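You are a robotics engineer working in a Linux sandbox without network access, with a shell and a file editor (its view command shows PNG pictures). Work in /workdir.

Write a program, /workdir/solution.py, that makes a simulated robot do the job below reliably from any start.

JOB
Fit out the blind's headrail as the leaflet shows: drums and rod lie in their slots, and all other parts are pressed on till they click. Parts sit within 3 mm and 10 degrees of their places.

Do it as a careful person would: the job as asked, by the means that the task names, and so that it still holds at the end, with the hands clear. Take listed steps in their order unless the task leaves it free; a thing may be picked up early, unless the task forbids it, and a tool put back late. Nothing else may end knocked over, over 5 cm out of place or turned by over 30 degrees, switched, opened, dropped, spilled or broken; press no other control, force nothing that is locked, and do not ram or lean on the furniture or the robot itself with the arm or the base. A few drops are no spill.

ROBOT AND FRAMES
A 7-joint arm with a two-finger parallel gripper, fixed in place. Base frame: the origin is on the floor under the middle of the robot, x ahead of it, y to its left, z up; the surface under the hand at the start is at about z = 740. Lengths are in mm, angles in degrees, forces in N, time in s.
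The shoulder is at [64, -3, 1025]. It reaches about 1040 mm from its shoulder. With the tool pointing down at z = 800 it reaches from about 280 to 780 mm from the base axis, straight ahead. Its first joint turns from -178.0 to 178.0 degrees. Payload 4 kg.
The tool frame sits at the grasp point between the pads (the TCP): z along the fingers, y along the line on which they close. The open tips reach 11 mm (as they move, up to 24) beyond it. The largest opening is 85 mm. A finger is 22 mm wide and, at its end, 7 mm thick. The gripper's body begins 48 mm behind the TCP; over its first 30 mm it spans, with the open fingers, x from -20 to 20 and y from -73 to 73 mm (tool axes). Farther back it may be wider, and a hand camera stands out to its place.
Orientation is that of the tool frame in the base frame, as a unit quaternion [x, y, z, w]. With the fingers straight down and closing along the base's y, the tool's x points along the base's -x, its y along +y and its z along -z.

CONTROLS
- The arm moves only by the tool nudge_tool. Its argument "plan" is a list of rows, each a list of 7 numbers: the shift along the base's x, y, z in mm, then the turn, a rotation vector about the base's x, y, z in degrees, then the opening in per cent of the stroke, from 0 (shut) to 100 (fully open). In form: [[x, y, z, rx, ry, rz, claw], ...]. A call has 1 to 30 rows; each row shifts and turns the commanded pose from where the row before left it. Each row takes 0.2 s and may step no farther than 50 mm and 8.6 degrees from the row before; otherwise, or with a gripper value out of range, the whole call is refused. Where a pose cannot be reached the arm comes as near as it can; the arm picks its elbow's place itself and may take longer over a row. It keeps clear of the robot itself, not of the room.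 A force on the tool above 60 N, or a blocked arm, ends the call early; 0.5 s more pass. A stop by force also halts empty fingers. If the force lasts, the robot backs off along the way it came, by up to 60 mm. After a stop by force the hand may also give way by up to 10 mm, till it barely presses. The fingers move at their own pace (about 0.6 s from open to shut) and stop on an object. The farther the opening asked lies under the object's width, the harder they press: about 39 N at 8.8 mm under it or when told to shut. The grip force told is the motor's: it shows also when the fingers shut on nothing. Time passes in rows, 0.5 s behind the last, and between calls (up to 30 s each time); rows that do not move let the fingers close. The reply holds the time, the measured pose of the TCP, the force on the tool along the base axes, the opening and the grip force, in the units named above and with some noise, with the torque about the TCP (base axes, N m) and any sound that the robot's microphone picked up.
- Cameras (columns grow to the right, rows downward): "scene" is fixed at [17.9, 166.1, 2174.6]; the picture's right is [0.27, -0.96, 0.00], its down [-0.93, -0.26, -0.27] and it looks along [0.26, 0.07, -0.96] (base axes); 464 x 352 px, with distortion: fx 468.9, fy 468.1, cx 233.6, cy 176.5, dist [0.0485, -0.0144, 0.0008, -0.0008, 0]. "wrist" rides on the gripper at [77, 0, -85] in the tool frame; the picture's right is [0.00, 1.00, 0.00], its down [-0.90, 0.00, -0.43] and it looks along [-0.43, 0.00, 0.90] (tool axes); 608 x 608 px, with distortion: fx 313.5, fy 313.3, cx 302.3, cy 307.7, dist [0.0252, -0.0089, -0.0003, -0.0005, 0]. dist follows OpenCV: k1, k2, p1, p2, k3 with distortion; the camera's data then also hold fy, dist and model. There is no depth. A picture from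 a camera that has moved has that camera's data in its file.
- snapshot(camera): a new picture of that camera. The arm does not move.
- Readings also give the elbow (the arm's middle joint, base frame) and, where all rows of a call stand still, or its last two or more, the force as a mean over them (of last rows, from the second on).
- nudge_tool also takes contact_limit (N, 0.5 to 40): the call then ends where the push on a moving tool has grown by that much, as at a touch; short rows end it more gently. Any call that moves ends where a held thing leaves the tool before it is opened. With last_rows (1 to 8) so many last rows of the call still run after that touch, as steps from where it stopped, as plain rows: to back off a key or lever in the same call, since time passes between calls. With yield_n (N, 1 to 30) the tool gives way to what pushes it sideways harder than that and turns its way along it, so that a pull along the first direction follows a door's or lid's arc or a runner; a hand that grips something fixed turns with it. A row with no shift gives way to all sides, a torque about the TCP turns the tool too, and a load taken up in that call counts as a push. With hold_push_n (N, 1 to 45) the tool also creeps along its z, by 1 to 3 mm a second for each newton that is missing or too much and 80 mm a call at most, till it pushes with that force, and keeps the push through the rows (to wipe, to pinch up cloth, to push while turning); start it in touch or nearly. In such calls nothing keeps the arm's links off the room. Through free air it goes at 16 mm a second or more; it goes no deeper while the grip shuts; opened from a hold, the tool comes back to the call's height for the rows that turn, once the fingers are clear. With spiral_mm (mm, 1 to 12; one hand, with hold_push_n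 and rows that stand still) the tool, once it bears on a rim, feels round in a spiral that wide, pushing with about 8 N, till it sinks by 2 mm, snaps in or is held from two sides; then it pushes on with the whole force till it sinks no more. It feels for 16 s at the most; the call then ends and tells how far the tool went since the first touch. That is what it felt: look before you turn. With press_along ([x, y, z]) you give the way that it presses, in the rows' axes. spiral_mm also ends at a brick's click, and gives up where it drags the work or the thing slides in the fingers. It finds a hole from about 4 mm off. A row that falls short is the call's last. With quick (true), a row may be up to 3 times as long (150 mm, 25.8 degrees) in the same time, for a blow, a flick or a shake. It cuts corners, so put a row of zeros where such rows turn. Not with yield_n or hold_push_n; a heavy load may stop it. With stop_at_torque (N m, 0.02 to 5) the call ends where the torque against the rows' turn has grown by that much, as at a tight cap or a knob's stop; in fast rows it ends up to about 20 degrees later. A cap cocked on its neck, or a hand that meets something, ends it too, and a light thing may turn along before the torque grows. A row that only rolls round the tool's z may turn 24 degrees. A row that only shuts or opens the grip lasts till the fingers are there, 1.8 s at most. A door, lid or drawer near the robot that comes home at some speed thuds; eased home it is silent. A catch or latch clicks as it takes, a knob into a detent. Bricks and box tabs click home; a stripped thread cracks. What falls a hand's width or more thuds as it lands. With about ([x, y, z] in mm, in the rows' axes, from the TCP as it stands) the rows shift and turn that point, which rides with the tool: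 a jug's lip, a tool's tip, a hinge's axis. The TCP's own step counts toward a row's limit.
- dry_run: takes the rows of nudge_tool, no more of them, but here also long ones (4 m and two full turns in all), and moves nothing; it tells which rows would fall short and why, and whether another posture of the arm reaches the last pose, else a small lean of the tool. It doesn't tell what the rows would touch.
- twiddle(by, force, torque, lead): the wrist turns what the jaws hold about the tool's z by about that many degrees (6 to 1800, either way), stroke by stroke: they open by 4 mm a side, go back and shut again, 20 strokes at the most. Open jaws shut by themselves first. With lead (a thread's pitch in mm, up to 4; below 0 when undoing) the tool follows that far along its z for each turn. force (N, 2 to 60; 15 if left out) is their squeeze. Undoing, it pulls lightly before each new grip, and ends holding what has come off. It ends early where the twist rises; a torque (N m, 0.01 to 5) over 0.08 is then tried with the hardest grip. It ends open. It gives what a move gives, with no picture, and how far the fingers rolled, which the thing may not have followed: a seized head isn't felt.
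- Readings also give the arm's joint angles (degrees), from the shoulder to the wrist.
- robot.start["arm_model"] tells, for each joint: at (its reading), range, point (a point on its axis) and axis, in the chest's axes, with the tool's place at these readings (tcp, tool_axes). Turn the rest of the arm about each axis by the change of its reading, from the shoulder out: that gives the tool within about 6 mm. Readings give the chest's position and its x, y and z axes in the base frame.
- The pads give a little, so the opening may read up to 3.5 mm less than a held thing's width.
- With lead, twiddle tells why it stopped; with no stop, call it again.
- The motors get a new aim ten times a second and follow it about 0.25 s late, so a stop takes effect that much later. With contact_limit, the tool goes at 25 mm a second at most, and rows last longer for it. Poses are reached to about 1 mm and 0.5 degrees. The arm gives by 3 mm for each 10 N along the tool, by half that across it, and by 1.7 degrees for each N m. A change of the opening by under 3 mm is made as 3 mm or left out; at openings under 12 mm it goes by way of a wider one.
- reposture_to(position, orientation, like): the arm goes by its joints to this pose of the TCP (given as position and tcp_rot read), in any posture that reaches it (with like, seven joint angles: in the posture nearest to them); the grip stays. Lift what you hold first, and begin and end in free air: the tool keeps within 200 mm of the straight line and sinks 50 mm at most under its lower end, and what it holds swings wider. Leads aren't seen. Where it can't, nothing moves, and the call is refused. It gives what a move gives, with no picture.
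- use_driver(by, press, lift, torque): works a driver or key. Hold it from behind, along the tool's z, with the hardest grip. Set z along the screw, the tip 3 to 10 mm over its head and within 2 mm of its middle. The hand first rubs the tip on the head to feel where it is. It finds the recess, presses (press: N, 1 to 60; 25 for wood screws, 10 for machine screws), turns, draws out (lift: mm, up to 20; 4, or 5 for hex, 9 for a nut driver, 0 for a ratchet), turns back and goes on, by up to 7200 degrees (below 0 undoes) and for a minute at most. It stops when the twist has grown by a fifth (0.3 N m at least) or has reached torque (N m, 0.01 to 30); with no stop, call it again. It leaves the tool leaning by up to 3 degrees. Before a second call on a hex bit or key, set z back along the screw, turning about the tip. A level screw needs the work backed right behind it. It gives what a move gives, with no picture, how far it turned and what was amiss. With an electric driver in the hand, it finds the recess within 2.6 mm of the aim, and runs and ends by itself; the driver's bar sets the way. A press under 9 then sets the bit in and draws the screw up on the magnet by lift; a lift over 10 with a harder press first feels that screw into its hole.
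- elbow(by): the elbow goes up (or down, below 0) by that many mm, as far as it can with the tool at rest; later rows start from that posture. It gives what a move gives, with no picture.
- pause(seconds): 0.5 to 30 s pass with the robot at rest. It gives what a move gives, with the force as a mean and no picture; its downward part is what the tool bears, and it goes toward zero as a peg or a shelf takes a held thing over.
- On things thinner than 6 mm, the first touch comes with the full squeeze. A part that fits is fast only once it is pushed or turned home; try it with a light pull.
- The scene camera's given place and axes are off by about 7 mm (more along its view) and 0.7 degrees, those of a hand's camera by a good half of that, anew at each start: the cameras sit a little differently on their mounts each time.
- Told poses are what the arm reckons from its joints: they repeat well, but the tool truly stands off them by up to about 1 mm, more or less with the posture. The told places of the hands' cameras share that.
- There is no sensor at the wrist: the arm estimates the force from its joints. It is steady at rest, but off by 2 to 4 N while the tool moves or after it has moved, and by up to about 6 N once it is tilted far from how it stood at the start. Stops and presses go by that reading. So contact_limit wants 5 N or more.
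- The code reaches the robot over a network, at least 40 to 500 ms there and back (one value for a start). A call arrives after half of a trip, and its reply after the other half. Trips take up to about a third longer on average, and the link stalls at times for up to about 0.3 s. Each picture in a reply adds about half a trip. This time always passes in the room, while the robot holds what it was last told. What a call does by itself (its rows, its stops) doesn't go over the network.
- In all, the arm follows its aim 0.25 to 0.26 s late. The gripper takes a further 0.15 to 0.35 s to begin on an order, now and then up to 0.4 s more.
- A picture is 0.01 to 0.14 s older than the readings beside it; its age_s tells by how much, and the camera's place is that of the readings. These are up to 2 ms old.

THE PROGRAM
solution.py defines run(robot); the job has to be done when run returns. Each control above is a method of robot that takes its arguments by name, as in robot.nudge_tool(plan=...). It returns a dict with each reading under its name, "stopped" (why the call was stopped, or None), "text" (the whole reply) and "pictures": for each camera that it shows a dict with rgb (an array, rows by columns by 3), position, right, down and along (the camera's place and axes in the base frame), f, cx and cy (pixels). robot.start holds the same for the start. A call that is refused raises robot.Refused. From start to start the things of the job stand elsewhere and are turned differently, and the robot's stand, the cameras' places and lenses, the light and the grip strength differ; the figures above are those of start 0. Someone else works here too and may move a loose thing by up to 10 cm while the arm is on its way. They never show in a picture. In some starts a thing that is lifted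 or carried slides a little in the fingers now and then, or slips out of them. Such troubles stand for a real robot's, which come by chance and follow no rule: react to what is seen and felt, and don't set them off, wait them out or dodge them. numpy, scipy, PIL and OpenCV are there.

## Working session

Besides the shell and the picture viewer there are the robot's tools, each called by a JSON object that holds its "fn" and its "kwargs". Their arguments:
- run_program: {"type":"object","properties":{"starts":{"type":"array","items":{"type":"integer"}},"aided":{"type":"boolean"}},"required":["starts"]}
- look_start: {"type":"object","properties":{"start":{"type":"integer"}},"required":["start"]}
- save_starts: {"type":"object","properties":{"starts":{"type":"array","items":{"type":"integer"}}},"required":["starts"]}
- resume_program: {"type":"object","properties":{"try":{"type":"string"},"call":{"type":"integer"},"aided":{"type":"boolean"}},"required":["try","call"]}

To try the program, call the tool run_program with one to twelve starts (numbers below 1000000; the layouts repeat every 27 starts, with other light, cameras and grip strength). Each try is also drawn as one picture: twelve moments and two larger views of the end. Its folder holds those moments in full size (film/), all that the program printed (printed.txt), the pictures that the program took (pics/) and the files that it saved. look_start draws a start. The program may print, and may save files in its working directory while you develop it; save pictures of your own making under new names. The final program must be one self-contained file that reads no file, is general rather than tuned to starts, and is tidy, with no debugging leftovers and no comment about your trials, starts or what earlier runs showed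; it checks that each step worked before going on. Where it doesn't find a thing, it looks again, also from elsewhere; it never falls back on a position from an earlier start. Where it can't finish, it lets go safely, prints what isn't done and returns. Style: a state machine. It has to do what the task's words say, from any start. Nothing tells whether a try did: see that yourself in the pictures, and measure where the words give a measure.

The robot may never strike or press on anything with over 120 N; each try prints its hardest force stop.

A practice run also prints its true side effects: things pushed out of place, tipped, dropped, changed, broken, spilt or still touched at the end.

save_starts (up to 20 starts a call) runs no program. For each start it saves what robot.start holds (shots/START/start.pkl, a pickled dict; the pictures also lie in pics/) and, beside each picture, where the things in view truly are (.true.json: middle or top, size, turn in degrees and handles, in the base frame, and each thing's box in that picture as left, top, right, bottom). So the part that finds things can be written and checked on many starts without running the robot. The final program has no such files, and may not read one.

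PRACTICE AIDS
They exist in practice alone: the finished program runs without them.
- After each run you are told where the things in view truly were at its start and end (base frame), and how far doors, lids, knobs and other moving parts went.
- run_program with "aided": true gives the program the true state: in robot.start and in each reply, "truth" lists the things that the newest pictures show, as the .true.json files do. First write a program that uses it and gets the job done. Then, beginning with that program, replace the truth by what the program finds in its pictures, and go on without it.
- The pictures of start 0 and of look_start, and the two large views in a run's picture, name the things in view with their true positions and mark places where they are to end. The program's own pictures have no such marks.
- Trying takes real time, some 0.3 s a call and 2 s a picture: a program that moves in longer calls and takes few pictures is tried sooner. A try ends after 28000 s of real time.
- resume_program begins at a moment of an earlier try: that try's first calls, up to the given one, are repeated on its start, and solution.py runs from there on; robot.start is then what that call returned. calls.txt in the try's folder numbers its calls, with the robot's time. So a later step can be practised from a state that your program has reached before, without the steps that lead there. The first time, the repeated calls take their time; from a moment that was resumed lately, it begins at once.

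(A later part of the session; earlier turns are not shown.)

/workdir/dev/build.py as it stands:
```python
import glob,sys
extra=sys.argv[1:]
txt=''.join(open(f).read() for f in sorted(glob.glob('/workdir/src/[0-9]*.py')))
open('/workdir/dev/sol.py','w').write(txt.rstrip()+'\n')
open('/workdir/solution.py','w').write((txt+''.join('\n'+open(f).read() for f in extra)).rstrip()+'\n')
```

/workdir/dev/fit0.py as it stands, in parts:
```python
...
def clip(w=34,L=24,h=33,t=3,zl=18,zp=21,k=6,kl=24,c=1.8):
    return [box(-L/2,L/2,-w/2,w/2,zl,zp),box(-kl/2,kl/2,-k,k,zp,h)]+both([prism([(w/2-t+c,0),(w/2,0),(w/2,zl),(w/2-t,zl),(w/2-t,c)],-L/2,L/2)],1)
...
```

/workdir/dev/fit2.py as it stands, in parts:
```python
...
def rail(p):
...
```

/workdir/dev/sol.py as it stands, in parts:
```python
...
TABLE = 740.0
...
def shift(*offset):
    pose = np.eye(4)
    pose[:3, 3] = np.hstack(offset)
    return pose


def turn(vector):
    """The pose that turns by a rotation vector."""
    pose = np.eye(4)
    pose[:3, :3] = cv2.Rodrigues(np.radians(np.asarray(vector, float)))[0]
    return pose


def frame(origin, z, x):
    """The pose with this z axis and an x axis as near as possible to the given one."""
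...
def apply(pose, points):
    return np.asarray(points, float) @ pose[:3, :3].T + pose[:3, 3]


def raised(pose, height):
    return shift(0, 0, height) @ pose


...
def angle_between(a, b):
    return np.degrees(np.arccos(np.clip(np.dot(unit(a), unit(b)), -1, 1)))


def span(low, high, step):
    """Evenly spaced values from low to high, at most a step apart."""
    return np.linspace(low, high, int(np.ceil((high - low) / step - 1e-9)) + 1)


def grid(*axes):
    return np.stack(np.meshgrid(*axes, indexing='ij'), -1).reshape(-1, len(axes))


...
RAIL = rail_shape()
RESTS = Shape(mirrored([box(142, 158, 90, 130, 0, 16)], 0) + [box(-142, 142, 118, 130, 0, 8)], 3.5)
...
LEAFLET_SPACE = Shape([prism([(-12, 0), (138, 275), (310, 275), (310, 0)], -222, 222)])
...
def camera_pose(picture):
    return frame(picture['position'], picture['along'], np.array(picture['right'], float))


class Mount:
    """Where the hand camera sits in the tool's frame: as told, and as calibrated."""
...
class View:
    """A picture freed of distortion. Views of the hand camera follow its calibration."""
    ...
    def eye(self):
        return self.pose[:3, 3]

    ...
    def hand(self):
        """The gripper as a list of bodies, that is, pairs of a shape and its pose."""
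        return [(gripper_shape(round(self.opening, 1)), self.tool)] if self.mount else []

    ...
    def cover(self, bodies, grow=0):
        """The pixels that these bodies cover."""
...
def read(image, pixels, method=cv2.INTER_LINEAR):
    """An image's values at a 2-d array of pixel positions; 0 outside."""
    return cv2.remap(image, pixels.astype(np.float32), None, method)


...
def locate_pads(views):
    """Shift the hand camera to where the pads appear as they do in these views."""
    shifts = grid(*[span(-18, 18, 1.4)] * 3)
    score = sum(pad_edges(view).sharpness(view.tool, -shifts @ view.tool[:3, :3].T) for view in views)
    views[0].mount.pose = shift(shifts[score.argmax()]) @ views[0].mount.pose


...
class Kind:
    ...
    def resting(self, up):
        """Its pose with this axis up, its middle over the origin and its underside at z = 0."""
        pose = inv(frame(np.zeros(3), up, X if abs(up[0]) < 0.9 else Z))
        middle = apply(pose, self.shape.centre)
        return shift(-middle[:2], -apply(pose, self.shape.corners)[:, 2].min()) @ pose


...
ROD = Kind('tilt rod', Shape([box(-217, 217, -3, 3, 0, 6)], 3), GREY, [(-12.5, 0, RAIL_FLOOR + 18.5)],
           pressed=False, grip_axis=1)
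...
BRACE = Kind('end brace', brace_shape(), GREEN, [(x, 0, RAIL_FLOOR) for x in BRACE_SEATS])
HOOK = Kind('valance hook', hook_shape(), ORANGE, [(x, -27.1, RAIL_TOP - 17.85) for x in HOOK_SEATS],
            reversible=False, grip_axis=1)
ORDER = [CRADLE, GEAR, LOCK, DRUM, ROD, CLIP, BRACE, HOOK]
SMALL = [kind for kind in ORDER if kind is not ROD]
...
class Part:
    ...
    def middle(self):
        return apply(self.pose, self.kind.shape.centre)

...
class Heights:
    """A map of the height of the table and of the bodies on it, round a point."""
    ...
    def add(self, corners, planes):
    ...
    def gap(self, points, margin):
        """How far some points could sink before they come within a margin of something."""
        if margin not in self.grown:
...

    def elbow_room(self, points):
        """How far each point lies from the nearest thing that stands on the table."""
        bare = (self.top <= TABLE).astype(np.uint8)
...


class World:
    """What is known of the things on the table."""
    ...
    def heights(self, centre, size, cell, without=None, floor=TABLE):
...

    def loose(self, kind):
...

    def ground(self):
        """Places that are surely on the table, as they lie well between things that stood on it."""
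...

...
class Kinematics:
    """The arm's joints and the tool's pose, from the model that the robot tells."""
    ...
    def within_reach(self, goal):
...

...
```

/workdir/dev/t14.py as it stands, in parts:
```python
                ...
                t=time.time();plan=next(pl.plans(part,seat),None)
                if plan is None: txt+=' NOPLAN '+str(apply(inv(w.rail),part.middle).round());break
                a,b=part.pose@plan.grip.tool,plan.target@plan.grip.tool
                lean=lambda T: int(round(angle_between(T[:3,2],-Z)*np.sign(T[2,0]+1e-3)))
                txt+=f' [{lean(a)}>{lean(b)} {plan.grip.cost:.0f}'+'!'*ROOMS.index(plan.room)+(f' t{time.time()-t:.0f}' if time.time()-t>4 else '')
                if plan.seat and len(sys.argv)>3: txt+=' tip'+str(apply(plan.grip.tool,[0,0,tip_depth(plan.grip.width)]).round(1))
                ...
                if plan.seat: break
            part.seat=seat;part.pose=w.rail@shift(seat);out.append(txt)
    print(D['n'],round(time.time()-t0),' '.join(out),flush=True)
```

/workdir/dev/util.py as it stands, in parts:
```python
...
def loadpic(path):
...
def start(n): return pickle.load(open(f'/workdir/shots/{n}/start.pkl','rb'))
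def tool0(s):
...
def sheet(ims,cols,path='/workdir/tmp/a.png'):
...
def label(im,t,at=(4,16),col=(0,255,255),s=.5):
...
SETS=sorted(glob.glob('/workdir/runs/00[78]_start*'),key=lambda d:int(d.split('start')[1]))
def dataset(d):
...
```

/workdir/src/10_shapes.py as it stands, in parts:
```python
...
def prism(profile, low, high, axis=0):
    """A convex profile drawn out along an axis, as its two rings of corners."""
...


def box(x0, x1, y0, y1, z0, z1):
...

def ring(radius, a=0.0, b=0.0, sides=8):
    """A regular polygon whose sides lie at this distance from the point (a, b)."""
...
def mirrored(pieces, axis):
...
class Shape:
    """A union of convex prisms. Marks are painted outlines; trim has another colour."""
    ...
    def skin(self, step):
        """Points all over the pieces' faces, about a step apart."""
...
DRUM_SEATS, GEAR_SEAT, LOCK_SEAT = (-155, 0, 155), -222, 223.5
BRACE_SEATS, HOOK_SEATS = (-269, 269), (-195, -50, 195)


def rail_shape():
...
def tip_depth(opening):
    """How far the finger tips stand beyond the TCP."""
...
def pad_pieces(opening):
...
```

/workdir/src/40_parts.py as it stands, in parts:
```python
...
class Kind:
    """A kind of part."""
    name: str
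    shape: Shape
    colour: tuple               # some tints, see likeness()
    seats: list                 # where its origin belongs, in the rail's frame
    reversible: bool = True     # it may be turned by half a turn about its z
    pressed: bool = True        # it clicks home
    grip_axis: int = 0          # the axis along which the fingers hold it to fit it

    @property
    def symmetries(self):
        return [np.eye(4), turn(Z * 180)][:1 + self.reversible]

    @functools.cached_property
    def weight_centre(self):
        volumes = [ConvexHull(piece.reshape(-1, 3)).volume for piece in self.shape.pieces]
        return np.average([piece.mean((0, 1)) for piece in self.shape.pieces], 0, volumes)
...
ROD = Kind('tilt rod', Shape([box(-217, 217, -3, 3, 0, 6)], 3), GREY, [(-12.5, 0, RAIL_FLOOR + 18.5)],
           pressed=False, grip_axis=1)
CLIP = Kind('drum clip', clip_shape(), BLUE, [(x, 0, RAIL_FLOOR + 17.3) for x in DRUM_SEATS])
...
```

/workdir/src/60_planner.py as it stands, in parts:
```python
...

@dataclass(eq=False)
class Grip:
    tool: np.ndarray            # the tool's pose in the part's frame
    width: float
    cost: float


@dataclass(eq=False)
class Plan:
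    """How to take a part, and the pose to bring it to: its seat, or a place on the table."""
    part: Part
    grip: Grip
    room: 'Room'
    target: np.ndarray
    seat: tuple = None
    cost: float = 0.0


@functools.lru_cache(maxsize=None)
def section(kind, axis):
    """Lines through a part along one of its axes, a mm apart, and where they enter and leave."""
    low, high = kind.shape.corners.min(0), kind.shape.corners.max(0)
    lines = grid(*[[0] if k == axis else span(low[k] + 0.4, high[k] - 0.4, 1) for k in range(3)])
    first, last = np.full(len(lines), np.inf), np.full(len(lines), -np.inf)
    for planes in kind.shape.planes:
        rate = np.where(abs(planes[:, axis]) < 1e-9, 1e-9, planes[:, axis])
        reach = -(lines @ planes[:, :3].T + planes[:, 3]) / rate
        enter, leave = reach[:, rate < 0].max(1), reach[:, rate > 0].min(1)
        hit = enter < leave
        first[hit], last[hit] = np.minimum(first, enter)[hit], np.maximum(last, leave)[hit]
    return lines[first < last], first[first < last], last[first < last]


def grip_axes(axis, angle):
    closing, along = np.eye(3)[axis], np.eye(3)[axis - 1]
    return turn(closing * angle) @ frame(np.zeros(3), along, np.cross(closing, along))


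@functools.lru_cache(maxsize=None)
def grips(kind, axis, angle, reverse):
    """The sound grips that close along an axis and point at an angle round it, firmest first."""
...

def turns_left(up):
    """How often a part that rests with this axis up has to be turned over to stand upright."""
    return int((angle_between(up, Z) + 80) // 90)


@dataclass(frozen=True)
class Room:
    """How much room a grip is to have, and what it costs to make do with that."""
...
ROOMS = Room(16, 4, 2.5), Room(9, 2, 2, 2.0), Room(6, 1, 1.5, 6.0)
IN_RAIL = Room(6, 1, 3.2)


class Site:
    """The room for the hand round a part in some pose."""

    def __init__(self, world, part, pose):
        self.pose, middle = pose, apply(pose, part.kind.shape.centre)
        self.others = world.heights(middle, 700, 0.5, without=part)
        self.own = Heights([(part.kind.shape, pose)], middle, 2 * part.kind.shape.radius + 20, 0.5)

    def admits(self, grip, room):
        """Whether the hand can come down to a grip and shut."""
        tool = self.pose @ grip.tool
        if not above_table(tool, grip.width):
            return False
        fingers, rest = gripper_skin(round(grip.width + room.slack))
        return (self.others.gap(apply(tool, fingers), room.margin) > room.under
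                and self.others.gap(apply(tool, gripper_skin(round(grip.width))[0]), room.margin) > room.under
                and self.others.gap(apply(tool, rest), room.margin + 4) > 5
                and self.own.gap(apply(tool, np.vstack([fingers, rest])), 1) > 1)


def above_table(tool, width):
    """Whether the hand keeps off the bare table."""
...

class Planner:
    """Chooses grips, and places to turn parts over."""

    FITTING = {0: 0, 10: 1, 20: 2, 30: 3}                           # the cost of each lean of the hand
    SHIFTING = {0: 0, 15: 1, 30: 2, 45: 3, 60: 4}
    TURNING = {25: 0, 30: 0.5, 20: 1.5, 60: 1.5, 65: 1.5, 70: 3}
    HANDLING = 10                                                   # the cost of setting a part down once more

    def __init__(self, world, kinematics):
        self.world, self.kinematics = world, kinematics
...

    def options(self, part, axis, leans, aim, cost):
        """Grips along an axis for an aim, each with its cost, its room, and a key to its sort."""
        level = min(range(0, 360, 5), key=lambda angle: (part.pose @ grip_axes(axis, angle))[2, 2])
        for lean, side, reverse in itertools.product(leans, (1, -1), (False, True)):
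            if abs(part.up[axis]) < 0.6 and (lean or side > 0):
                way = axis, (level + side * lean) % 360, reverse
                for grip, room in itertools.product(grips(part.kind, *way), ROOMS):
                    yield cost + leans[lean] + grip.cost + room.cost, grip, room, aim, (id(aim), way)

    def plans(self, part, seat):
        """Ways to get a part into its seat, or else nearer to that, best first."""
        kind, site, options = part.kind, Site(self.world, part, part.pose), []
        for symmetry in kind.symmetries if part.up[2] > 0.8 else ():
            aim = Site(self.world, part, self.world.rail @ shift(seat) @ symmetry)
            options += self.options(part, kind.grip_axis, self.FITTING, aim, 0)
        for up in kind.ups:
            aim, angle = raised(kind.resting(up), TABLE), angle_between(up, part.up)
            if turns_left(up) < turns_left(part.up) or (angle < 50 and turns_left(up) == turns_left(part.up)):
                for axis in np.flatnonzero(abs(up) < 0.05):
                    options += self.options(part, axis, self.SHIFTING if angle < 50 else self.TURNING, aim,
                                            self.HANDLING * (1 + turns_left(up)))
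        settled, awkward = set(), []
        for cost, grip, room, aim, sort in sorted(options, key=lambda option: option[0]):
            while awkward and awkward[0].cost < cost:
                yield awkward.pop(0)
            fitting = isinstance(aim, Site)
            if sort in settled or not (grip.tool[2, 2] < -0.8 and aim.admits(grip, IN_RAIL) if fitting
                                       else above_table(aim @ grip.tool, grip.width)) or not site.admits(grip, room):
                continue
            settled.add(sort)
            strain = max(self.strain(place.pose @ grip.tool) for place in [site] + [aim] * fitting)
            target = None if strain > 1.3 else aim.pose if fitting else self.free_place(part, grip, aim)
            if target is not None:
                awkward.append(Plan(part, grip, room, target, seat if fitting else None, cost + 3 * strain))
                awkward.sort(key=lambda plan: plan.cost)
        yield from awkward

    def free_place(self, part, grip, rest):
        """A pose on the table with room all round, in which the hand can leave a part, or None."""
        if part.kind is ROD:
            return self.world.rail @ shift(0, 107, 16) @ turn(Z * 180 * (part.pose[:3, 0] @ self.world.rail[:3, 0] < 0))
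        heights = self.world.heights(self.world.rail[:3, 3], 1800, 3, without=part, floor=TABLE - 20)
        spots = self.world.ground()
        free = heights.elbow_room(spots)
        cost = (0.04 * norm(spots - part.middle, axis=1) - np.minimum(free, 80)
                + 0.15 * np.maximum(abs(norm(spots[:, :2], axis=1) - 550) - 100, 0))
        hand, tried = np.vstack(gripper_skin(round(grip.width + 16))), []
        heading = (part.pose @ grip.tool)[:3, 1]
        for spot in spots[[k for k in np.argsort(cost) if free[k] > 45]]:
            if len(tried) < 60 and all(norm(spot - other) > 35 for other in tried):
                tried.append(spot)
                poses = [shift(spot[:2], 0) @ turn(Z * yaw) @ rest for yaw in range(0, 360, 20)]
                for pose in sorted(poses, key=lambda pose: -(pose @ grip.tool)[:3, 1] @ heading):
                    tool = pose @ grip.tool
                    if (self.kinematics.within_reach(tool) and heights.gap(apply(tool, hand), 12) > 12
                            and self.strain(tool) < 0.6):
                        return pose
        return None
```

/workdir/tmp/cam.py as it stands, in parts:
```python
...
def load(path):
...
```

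```bash
cd /workdir; python3 - <<'E'
s=open('/workdir/src/60_planner.py').read()
s=s.replace("IN_RAIL = Room(6, 1, 3.2)","RAIL_ROOMS = Room(6, 2.5, 3.2), Room(6, 1, 3.2, 2.0)")
s=s.replace('''            aim = Site(self.world, part, self.world.rail @ shift(seat) @ symmetry)
            options += self.options(part, kind.grip_axis, self.FITTING, aim, 0)
''','''            place = Site(self.world, part, self.world.rail @ shift(seat) @ symmetry)
            for axis, room in itertools.product((0, 1), RAIL_ROOMS):
                options += self.options(part, axis, self.FITTING, (place, room), room.cost)
''')
s=s.replace("fitting = isinstance(aim, Site)","fitting = isinstance(aim, tuple)").replace("aim.admits(grip, IN_RAIL)","aim[0].admits(grip, aim[1])").replace("[site] + [aim] * fitting","[site] + [aim[0]] * fitting").replace("else aim.pose if fitting","else aim[0].pose if fitting")
open('/workdir/src/60_planner.py','w').write(s)
s=open('/workdir/src/40_parts.py').read()
s=s.replace("    grip_axis: int = 0          # the axis along which the fingers hold it to fit it\n","").replace(", grip_axis=1","")
open('/workdir/src/40_parts.py','w').write(s)
s=open('dev/t14.py').read()
s=s.replace("txt+=f' [{lean(a)}","txt+=f' [{\"xyz\"[abs(plan.grip.tool[:3,1]).argmax()]}{lean(a)}")
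s=s.replace("if plan is None: txt+=","if plan is None: pickle.dump((D['n'],kind.name,part.pose,[(p.kind.name,p.pose) for p in w.parts if p is not part]),open(f'/workdir/tmp/np_{D[\"n\"]}_{len(out)}.pkl','wb'));txt+=")
s=s.replace("out.append(txt)","out.append(txt if len(sys.argv)>3 or any(k in txt for k in ('NOPLAN','!',' t')) else '')")
open('dev/t14.py','w').write(s)
E
rm -f tmp/np_*; python3 dev/build.py; export OMP_NUM_THREADS=1 OPENBLAS_NUM_THREADS=1; (python3 dev/t14.py 0 2 > tmp/o1.txt 2>&1 & python3 dev/t14.py 1 2 > tmp/o2.txt 2>&1; wait); cat tmp/o1.txt tmp/o2.txt | tr -s ' '
```

```text
0 39 dr [y0>0 1 t4] [x0>0 3] dr [y-15>-15 1 t5] [x0>0 3] 
2 28 dr [y45>45 2 t7] [x0>0 3] ho [y-15>-15 5!] [y-25>65 4] [y0>0 1]
7 23 br [y0>0 1] [y-20>70 2!] [x0>0 1] 
13 34 cr [y0>0 4 t9] [x0>0 2] dr [x0>0 3!] dr NOPLAN [-12. 46. 14.] ho NOPLAN [180. 60. 11.] 
19 20 ho [y-20>70 6!] [y0>0 4] 
23 33 cr [y0>0 4 t10] [x0>0 2] dr [y-30>-30 2 t5] [x0>0 3] 
1 43 NONE dr NOPLAN [244. 47. 13.] ho NOPLAN [168. 62. 9.] 
5 39 cr [y30>30 4 t5] [x0>0 2] cr [x0>0 6!! t8] dr [y0>0 10!! t8] [x0>0 3] cl NOPLAN [-307. 266. 11.] 
10 33 cr [y0>0 4 t10] [x0>0 2] dr [y-15>-15 2 t5] [x0>0 3] cl [y-25>65 3!] [y0>0 2] br [z30>30 4!] [z0>0 1] [z0>0 1] [z0>0 1] 
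16 24 cl [y-25>65 8!] [y0>0 2] ho NOPLAN [52. 58. 10.] ho NOPLAN [296. 25. 10.] 
20 34 cr [x0>0 12! t9] 
25 29 dr [y30>30 6 t7] [x0>0 3] 
```

```bash
cd /workdir; cat > dev/t15.py <<'E'
from util import *
ims=[]
for f in sorted(glob.glob('tmp/np_*.pkl')):
    n,name,pose,P=pickle.load(open(f,'rb'));D=pickle.load(open([d for d in SETS if d.endswith('start%d'%n)][0]+'/data.pkl','rb'))
    K={k.name:k for k in ORDER};B=inv(D['rail']);B=raised(B,TABLE);L=pickle.load(open(f'tmp/world{n}.pkl','rb'))[0]
    c=apply(B@pose,K[name].shape.centre)
    H=Heights([(RAIL,B@D['rail']),(RESTS,B@D['rail']),(LEAFLET_SPACE,B@L)]+[(K[a].shape,B@p) for a,p in P],c,200,.6);O=Heights([(K[name].shape,B@pose)],c,200,.6)
    g=np.clip((H.top-TABLE)*4,0,255).T[::-1];o=np.clip((O.top-TABLE)*9,0,255).T[::-1]
    ims.append(label(np.dstack([g,g,np.maximum(g,o)]).astype(np.uint8),f'{n} {name} r={norm(pose[:2,3]):.0f}'))
sheet(ims,4)
E
python3 dev/t15.py
```

```text
(no output)
```

View /workdir/tmp/a.png

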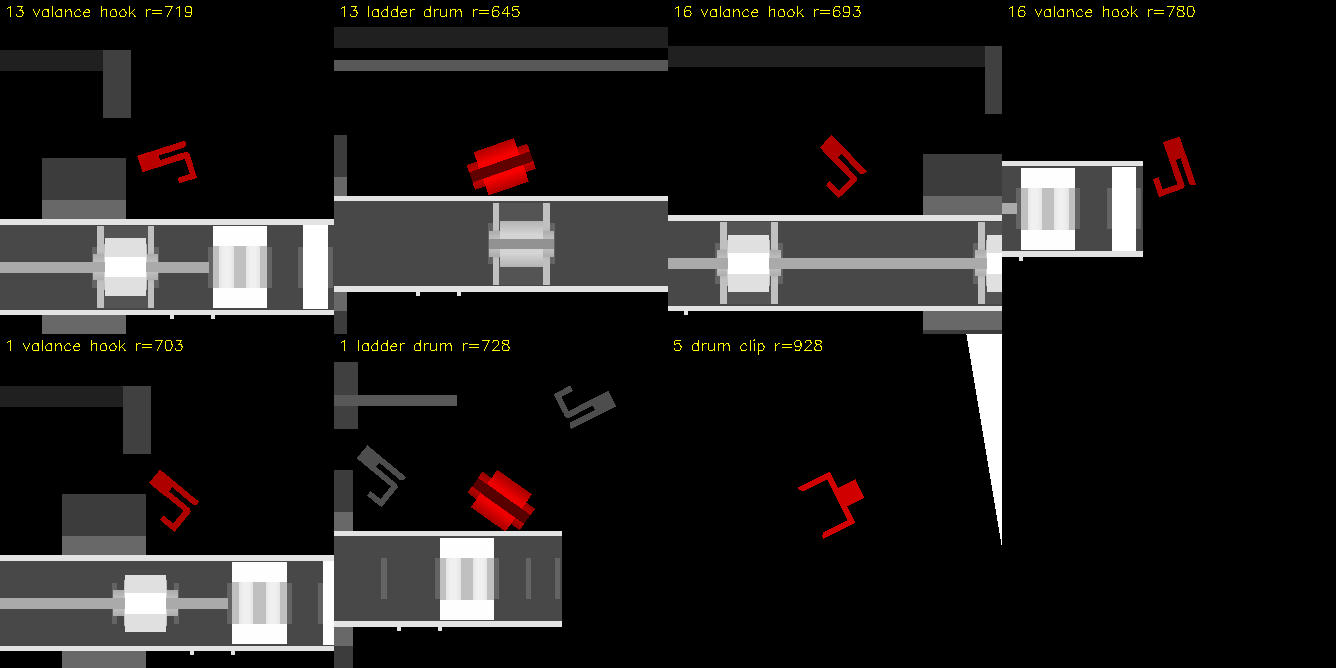

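```bash
cd /workdir; python3 - <<'E'
s=open('/workdir/src/10_shapes.py').read()
i=s.index("@functools.lru_cache(maxsize=None)\ndef gripper_shape")
s=s[:i]+'''def finger_pieces(opening):
    at = (opening / 2, tip_depth(opening))
    back = np.add([(6.8, -7), (12.5, -13), (14, -21), (6.8, -21)], at)
    knuckle = np.add([(6.8, -20), (14, -20), (30, -46), (6.8, -46)], at)
    return pad_pieces(opening) + mirrored([prism(back, -8, 8), prism(knuckle, -11, 11)], 1)


def link_pieces(opening):
    y, tip = opening / 2, tip_depth(opening)
    inner = [(y + 1, tip - 38), (y + 14, tip - 38), (y + 14, tip - 48), (22, -84), (4, -80)]
    outer = [(y + 14, tip - 38), (y + 32, tip - 46), (63 + y / 5, -58 - y / 2), (62 + y / 5, -94), (22, -94)]
    return mirrored([prism(inner, -20, 20), prism(outer, -15, 15)], 1) + [prism(ring(38), -140, -62, 2)]


WRIST_AND_CAMERAS = Shape([prism(ring(48), -360, -140, 2), box(38, 102, -25, 25, -125, -70),
                           box(40, 95, -50, 50, -190, -135)])


@functools.lru_cache(maxsize=None)
def gripper_shape(opening):
    """The gripper in the tool's frame."""
    return Shape(finger_pieces(opening) + link_pieces(opening) + WRIST_AND_CAMERAS.pieces[:1])


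@functools.lru_cache(maxsize=None)
def gripper_skin(opening):
    """Points on the fingers, and points on the rest of the hand."""
    return (Shape(finger_pieces(opening)).skin(3),
            np.vstack([Shape(link_pieces(opening)).skin(6), WRIST_AND_CAMERAS.skin(14)]))
'''
open('/workdir/src/10_shapes.py','w').write(s)

s=open('/workdir/src/60_planner.py').read()
i=s.index("@dataclass(eq=False)\nclass Grip");j=s.index("def turns_left(")
k=s.index("@dataclass(frozen=True)\nclass Room");l=s.index("class Site:")
room=s[k:l]
s=s[:i]+'''@dataclass(eq=False)
class Grip:
    tool: np.ndarray            # the tool's pose in the part's frame
    width: float
    cost: float
    flat: bool                  # the pads lie on flat faces; in a mere pinch the part may turn


'''+room+'''@dataclass(eq=False)
class Plan:
    """How to take a part, and the pose to bring it to: its seat, or a place on the table."""
    part: Part
    grip: Grip
    room: Room
    target: np.ndarray
    seat: tuple = None
    cost: float = 0.0


def section(shape, axes):
    """Lines through a shape along the y of some axes, a mm apart: their x and z, and the y at
    which they enter and leave."""
    corners = apply(inv(axes), shape.corners)
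    low, high = corners.min(0) + 0.4, corners.max(0) - 0.4
    lines = grid(span(low[0], high[0], 1), [0], span(low[2], high[2], 1))
    first, last = np.full(len(lines), np.inf), np.full(len(lines), -np.inf)
    for planes in shape.planes:
        planes = planes @ axes
        rate = np.where(abs(planes[:, 1]) < 1e-9, 1e-9, planes[:, 1])
        reach = -(lines @ planes[:, :3].T + planes[:, 3]) / rate
        enter, leave = reach[:, rate < 0].max(1), reach[:, rate > 0].min(1)
        hit = enter < leave
        first[hit], last[hit] = np.minimum(first, enter)[hit], np.maximum(last, leave)[hit]
    return lines[first < last][:, ::2], first[first < last], last[first < last]


def find_grips(kind, axes, flat):
    """The sound grips on a part with the tool's axes given in its frame, and their mirror images."""
    lines, first, last = section(kind.shape, axes)
    weight = apply(inv(axes), kind.weight_centre)[::2]
    top, bottom, found = lines[:, 1].min(), lines[:, 1].max(), []
    for x, tip in itertools.product(weight[0] + np.arange(-60, 61, 2),
                                    np.arange(top + 4, min(top + 36, bottom + 5), 1.5)):
        aside, behind = abs(lines[:, 0] - x), tip - lines[:, 1]
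        swept, pad = (aside < 12.5) & (behind > -1.5), (aside < 10.5) & (behind > 0.5)
        if pad.sum() < 25:
            continue
        low, high = first[swept].min(), last[swept].max()
        if flat:
            touch = lines[pad & (first < low + 0.2) & (last > high - 0.2)]
            if len(touch) < 25 or norm(touch.std(0)) < 3:
                continue
            cost = max(14 - np.sqrt(len(touch)), 0) / 2 + max(8 - norm(touch.std(0)), 0)
        else:
            sides = lines[pad & (first < low + 0.7)], lines[pad & (last > high - 0.7)]
            if min(map(len, sides)) < 5:
                continue
            touch = np.array([side.mean(0) for side in sides])
            slant = norm(touch[0] - touch[1]) / (high - low)
            if slant > 0.45 or abs(touch[:, 0] - x).max() > 9 or high - low > 68:
                continue
            cost = 10 * slant + 30 / np.sqrt(pad.sum())
        cost += 0.25 * abs(touch[:, 0].mean() - x) + 0.1 * norm(touch.mean(0) - weight)
        found.append(Grip(axes @ shift(x, (low + high) / 2, tip - tip_depth(high - low)), high - low, cost, flat))
    return found, [Grip(grip.tool @ turn(Z * 180), grip.width, grip.cost, flat) for grip in found]


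def grip_axes(axis, angle):
    """Tool axes that close along one of a part's axes and point at an angle round it."""
    closing, along = np.eye(3)[axis], np.eye(3)[axis - 1]
    return turn(closing * angle) @ frame(np.zeros(3), along, np.cross(closing, along))


@functools.lru_cache(maxsize=None)
def flat_grips(kind, axis, angle):
    return find_grips(kind, grip_axes(axis, angle), True)


'''+s[j:k]+s[l:]
s=s.replace("self.others.gap(apply(tool, rest), room.margin + 4) > 5","self.others.gap(apply(tool, rest), room.margin + 2) > room.under + 2")
i=s.index("    def options(self");j=s.index("    def free_place(")
s=s[:i]+'''    def plans(self, part, seat):
        """Ways to get a part into its seat, or else nearer to that, best first."""
        site = Site(self.world, part, part.pose)
        yield from self.feasible(part, site, seat, [*self.fittings(part, seat), *self.turnings(part)])
        yield from self.feasible(part, site, seat, self.pinches(part))

    def flat_ways(self, part, axis, leans):
        """The lists of grips along one of a part's axes, with the cost of their lean."""
        level = min(range(0, 360, 5), key=lambda angle: (part.pose @ grip_axes(axis, angle))[2, 2])
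        for lean in {*leans, *(-lean for lean in leans)} if abs(part.up[axis]) < 0.6 else ():
            for grips in flat_grips(part.kind, axis, (level + lean) % 360):
                yield leans[abs(lean)], grips

    def fittings(self, part, seat):
        for symmetry in part.kind.symmetries if part.up[2] > 0.8 else ():
            place = Site(self.world, part, self.world.rail @ shift(seat) @ symmetry)
            for axis, room in itertools.product((0, 1), RAIL_ROOMS):
                for cost, grips in self.flat_ways(part, axis, self.FITTING):
                    yield Way(cost + room.cost, [g for g in grips if g.tool[2, 2] < -0.8], place.pose, place, room)

    def turnings(self, part):
        for up in part.kind.ups:
            leans = self.SHIFTING if angle_between(up, part.up) < 50 else self.TURNING
            if turns_left(up) < turns_left(part.up) + (leans is self.SHIFTING):
                for axis in np.flatnonzero(abs(up) < 0.05):
                    for cost, grips in self.flat_ways(part, axis, leans):
                        yield Way(cost + self.HANDLING * (1 + turns_left(up)), grips,
                                  raised(part.kind.resting(up), TABLE))

    def pinches(self, part):
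        lowest = apply(part.pose, part.kind.shape.corners)[:, 2].min()
        rest = shift(-part.middle[:2], TABLE - lowest) @ part.pose
        for yaw, lean in itertools.product(range(0, 180, 15), (0, 15, -15, 30, -30, 50, -50)):
            tool = turn(Z * yaw) @ turn(Y * (180 + lean))
            for grips in find_grips(part.kind, inv(shift(-part.pose[:3, 3]) @ part.pose) @ tool, False):
                yield Way(abs(lean) / 15, grips, rest)

    def feasible(self, part, site, seat, ways):
        """A plan for each way that has a grip with room at both ends and is in reach, best first."""
        options = [(way.cost + grip.cost + room.cost, way, grip, room)
                   for way in ways for grip in way.grips for room in ROOMS]
        settled, waiting = set(), []
        for cost, way, grip, room in sorted(options, key=lambda option: option[0]):
            while waiting and waiting[0].cost < cost:
                yield waiting.pop(0)
            if way not in settled and way.admits(grip) and site.admits(grip, room):
                settled.add(way)
                strain = max(self.strain(place.pose @ grip.tool) for place in (site, way.seat) if place)
                target = None if strain > 1.6 else way.pose if way.seat else self.free_place(part, grip, way.pose)
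                if target is not None:
                    waiting.append(Plan(part, grip, room, target, way.seat and seat, cost + 3 * strain))
                    waiting.sort(key=lambda plan: plan.cost)
        yield from waiting

'''+s[j:]
s=s.replace('''class Planner:
''','''@dataclass(eq=False)
class Way:
    """Grips with the same axes, for bringing a part to its seat or to a pose on the bare table."""
    cost: float
    grips: list
    pose: np.ndarray
    seat: Site = None
    room: Room = None

    def admits(self, grip):
        return self.seat.admits(grip, self.room) if self.seat else above_table(self.pose @ grip.tool, grip.width)


class Planner:
''')
open('/workdir/src/60_planner.py','w').write(s)
s=open('dev/t14.py').read()
s=s.replace("'!'*ROOMS.index(plan.room)","'!'*ROOMS.index(plan.room)+('' if plan.grip.flat else ' PINCH')")
open('dev/t14.py','w').write(s)
E
cat > dev/t16.py <<'E'
from util import *
ims=[];fs=sorted(glob.glob('runs/006_start4/pics/*wrist.png'))
s=start(4);m=Mount(tool0(s),s['pictures']['wrist']);m.told=inv(shift(s['position'])@frame(np.zeros(3),-Z,-X))@camera_pose(s['pictures']['wrist']);m.pose=m.told.copy()
locate_pads([View(s['pictures']['wrist'],m,85.2)])
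for f,o in zip([fs[k] for k in (0,2,6)],(85.2,51.1,0)):
    v=View(loadpic(f),m,o);im=(255*(v.rgb[:,:,::-1]/255)**.5).astype(np.uint8).copy()
    c,_=cv2.findContours(v.cover(v.hand).astype(np.uint8),cv2.RETR_LIST,cv2.CHAIN_APPROX_NONE);cv2.drawContours(im,c,-1,(0,255,0));ims.append(im[300:,60:548])
sheet(ims,3)
E
rm -f tmp/np_*; python3 dev/build.py; python3 dev/t16.py; export OMP_NUM_THREADS=1 OPENBLAS_NUM_THREADS=1; (python3 dev/t14.py 0 2 > tmp/o1.txt 2>&1 & python3 dev/t14.py 1 2 > tmp/o2.txt 2>&1; wait); cat tmp/o1.txt tmp/o2.txt | tr -s ' '
```

```text
0 34 dr [y0>0 1 t5] [x0>0 3] dr [y-15>-15 1 t4] [x0>0 3] 
2 21 dr [x-30>-30 7! t7] 
7 17 
13 34 cr [y0>0 4 t11] [x0>0 2] dr [x0>0 3!] dr [x-20>-20 10! t9] ho [z15>15 11!] [y-25>65 4] [y0>0 3] 
19 14 br [z0>0 1] [y-20>70 4!] [x0>0 2] 
23 30 cr [y0>0 4 t11] [x0>0 2] dr [y-30>-30 1 t5] [x0>0 3] 
1 44 NONE dr [x0>0 4 PINCH t13] [x0>0 3] cl [y-20>70 2!] [y0>0 2] ho [z0>0 5!! PINCH t5] [y-20>70 9] [y0>0 3] 
5 40 cr [x-45>-45 1 t5] [x0>0 2] cr [y0>0 4 t11] [x0>0 2] dr [y0>0 7!! t10] [x0>0 3] cl [z30>30 9!] [y-25>65 2] [y0>0 2] 
10 30 cr [y0>0 4 t11] [x0>0 2] dr [y-15>-15 1 t5] [x0>0 3] br [z15>15 3!] [z0>0 1] [z0>0 1] [z0>0 1] 
16 22 cl [z15>15 6!] [y-25>65 2] [y0>0 2] 
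20 30 cr [y0>0 4 t11] [x0>0 2] 
25 22 dr [y30>30 3 t6] [x0>0 3] 
```

View /workdir/tmp/a.png

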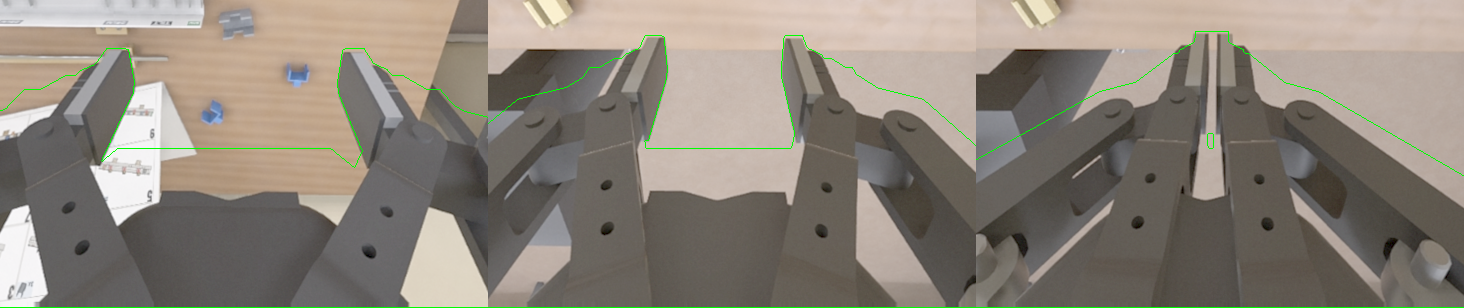

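```bash
cd /workdir; cat > dev/t17.py <<'E'
from util import *
D=dataset([d for d in SETS if d.endswith('start10')][0]);w=World();w.rail=D['rail']
w.leaflet,w.footings,P=pickle.load(open('tmp/world10.pkl','rb'));w.parts=[Part(next(k for k in ORDER if k.name==n),p) for n,p in P]
for p in w.loose(BRACE): print(p.up,apply(inv(w.rail),p.middle),turns_left(p.up))
for k in SMALL: print(k.name,np.round(k.ups,2).tolist())
E
python3 dev/t17.py
```

```text
[ 1. -0.  0.] [-204.15  -64.1     6.74] 1
[1. 0. 0.] [ 147.23 -135.44    6.83] 1
drum cradle [[0.0, 0.0, 1.0], [1.0, 0.0, 0.0], [-0.0, 1.0, 0.0], [-0.0, -1.0, -0.0], [0.0, 0.0, -1.0], [-1.0, -0.0, -0.0]]
tilt gear [[1.0, 0.0, 0.0], [0.0, 0.0, 1.0], [-0.0, -1.0, -0.0], [-0.0, -0.0, -1.0], [-1.0, 0.0, 0.0], [0.0, 1.0, -0.0]]
cord lock [[1.0, 0.0, 0.0], [0.0, 0.0, 1.0], [-0.0, 1.0, -0.0], [-1.0, -0.0, -0.0], [-0.0, -0.0, -1.0], [-0.0, -1.0, -0.0]]
ladder drum [[1.0, 0.0, -0.0], [0.0, 0.71, -0.71], [0.0, 0.0, -1.0], [-0.0, 1.0, -0.0], [0.0, 0.71, 0.71], [-0.0, -0.71, -0.71], [0.0, -1.0, 0.0], [0.0, 0.0, 1.0], [-0.0, -0.71, 0.71], [-1.0, -0.0, 0.0]]
drum clip [[-0.0, -0.0, 1.0], [1.0, -0.0, -0.0], [0.0, 1.0, 0.0], [-0.0, -0.0, -1.0], [0.0, 0.73, -0.68], [-1.0, -0.0, -0.0], [-0.0, -1.0, -0.0], [-0.0, -0.73, -0.68]]
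end brace [[1.0, 0.0, 0.0], [0.0, 0.0, -1.0], [0.0, 0.0, 1.0], [0.0, 1.0, -0.0], [-1.0, 0.0, -0.0], [0.0, -1.0, 0.0]]
valance hook [[-0.0, -0.0, 1.0], [-0.0, 0.82, -0.57], [1.0, 0.0, 0.0], [-1.0, 0.0, 0.0], [-0.0, -1.0, -0.0], [-0.0, -0.0, -1.0]]
```

```bash
cd /workdir; cat >> dev/t17.py <<'E'
pl=Planner(w,Kinematics(D['start']))
for p in w.parts:
    if p.kind not in (BRACE,HOOK): p.pose=w.rail@shift(p.kind.seats[0])
part=w.loose(BRACE)[0]
for k in range(2):
    site=Site(w,part,part.pose)
    for way in pl.turnings(part):
        if way.cost<20 and way.grips:
            g=[g for g in way.grips if way.admits(g) and site.admits(g,ROOMS[0])]
            if g: print(way.cost,g[0].cost,(part.pose@g[0].tool)[:3,2],pl.strain(part.pose@g[0].tool),pl.free_place(part,g[0],way.pose) is not None)
    plan=next(pl.plans(part,BRACE.seats[0]));part.pose=plan.target;print('->',plan.cost,part.middle,part.up)
E
python3 dev/t17.py | tail -n +10
```

```text
-> 27.18785693630861 [197.15 403.8  747.  ] [1. 0. 0.]
-> 21.202020416538964 [197.15 403.8  747.  ] [1. 0. 0.]
```

```bash
cd /workdir; cat >> dev/t17.py <<'E'
for way in pl.turnings(part):
    if way.cost<20 and way.grips:
        a=[g for g in way.grips if way.admits(g)];b=[g for g in way.grips if site.admits(g,ROOMS[0])]
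        T=way.grips[0].tool;print(way.cost,len(way.grips),len(a),len(b),(part.pose@T)[2,:3],(way.pose@T)[2,:3])
E
python3 dev/t17.py | tail -n +12
```

```text
11.5 311 0 73 [ 0.91  0.   -0.42] [0.42 0.   0.91]
11.5 311 0 0 [-0.91 -0.   -0.42] [-0.42 -0.    0.91]
11.5 327 325 0 [-0.87  0.   -0.5 ] [ 0.5   0.   -0.87]
11.5 327 325 0 [ 0.87  0.   -0.5 ] [-0.5  -0.   -0.87]
13 322 0 74 [ 0.94  0.   -0.34] [0.34 0.   0.94]
13 322 0 0 [-0.94 -0.   -0.34] [-0.34 -0.    0.94]
11.5 457 0 124 [ 0.34  0.   -0.94] [0.94 0.   0.34]
11.5 457 0 124 [-0.34 -0.   -0.94] [-0.94 -0.    0.34]
10 470 0 123 [ 0.42  0.   -0.91] [0.91 0.   0.42]
10 470 0 123 [-0.42 -0.   -0.91] [-0.91 -0.    0.42]
10.5 425 0 108 [ 0.5   0.   -0.87] [0.87 0.   0.5 ]
10.5 425 0 108 [-0.5  -0.   -0.87] [-0.87 -0.    0.5 ]
10.5 437 358 0 [-0.5   0.   -0.87] [ 0.87  0.   -0.5 ]
10.5 437 0 83 [ 0.5   0.   -0.87] [-0.87 -0.   -0.5 ]
10 487 383 0 [-0.42  0.   -0.91] [ 0.91  0.   -0.42]
10 487 0 110 [ 0.42  0.   -0.91] [-0.91 -0.   -0.42]
11.5 458 351 1 [-0.34  0.   -0.94] [ 0.94  0.   -0.34]
11.5 458 0 120 [ 0.34  0.   -0.94] [-0.94 -0.   -0.34]
13 322 322 0 [-0.94  0.   -0.34] [ 0.34  0.   -0.94]
13 322 322 0 [ 0.94  0.   -0.34] [-0.34 -0.   -0.94]
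11.5 314 0 77 [ 0.87  0.   -0.5 ] [0.5  0.   0.87]
11.5 314 0 0 [-0.87 -0.   -0.5 ] [-0.5  -0.    0.87]
11.5 325 325 0 [-0.91  0.   -0.42] [ 0.42  0.   -0.91]
11.5 325 325 0 [ 0.91  0.   -0.42] [-0.42 -0.   -0.91]
```

```bash
cd /workdir; python3 - <<'E'
s=open('/workdir/src/60_planner.py').read()
i=s.index("    def free_place(")
s=s[:i]+'''    def next_grips(self, kind, rest):
        """The best grips for turning over a part that rests like this on a bare table."""
        found = []
        for way in self.turnings(Part(kind, rest)):
            if turns_left(way.pose[2, :3]) < turns_left(rest[2, :3]):
                found += [min(((way.cost + grip.cost, grip) for grip in way.grips if way.admits(grip)
                               and above_table(rest @ grip.tool, grip.width)),
                              key=lambda option: option[0], default=(np.inf, None))]
        return [grip for cost, grip in sorted(found, key=lambda option: option[0])[:2] if grip]

    def free_place(self, part, grip, rest):
        """A pose on the table where the hand can leave a part and take it up again, or None."""
        rail = self.world.rail
        if part.kind is ROD:
            return rail @ shift(ROD_STORE) @ turn(Z * 180 * (part.pose[:3, 0] @ rail[:3, 0] < 0))
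        things = self.world.heights(rail[:3, 3], 1800, 3, without=part, floor=TABLE - 20)
        spots = self.world.ground()
        free = things.elbow_room(spots)
        cost = (0.04 * norm(spots - part.middle, axis=1) - np.minimum(free, 80)
                + 0.15 * np.maximum(abs(norm(spots[:, :2], axis=1) - 550) - 100, 0))

        def suits(pose, grip):
            tool = pose @ grip.tool
            hand = apply(tool, np.vstack(gripper_skin(round(grip.width + ROOMS[0].slack))))
            return self.kinematics.within_reach(tool) and things.gap(hand, 12) > 12 and self.strain(tool) < 0.6

        onward, tried = self.next_grips(part.kind, rest), []
        heading = (part.pose @ grip.tool)[:3, 1]
        for spot in spots[[k for k in np.argsort(cost) if free[k] > 45]]:
            if len(tried) < 60 and all(norm(spot - other) > 35 for other in tried):
                tried.append(spot)
                poses = [shift(spot[:2], 0) @ turn(Z * yaw) @ rest for yaw in range(0, 360, 20)]
                for pose in sorted(poses, key=lambda pose: -(pose @ grip.tool)[:3, 1] @ heading):
                    if suits(pose, grip) and (not onward or any(suits(pose, other) for other in onward)):
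                        return pose
        return None
'''
open('/workdir/src/60_planner.py','w').write(s)
s=open('/workdir/src/10_shapes.py').read()
s=s.replace("BRACE_SEATS, HOOK_SEATS = (-269, 269), (-195, -50, 195)\n","BRACE_SEATS, HOOK_SEATS = (-269, 269), (-195, -50, 195)\nROD_STORE = (0, 107, 16)        # where the rod lies when it is on its rests\n")
open('/workdir/src/10_shapes.py','w').write(s)
s=open('dev/t14.py').read()
s=s.replace("any(k in txt for k in ('NOPLAN','!',' t'))","txt.count('[')>3 or any(k in txt for k in ('NOPLAN','!!','PINCH'))")
open('dev/t14.py','w').write(s)
E
python3 dev/build.py; export OMP_NUM_THREADS=1 OPENBLAS_NUM_THREADS=1; (python3 dev/t14.py 0 2 > tmp/o1.txt 2>&1 & python3 dev/t14.py 1 2 > tmp/o2.txt 2>&1; wait); cat tmp/o1.txt tmp/o2.txt | tr -s ' '
```

```text
0 33 
2 21 
7 18 
13 35 
19 16 
23 30 
1 45 NONE dr [x0>0 4 PINCH t13] [x0>0 3] ho [z0>0 5!! PINCH t5] [y-25>65 4] [y0>0 3] 
5 39 dr [y0>0 7!! t9] [x0>0 3] 
10 31 
16 23 
20 29 
25 22 
```

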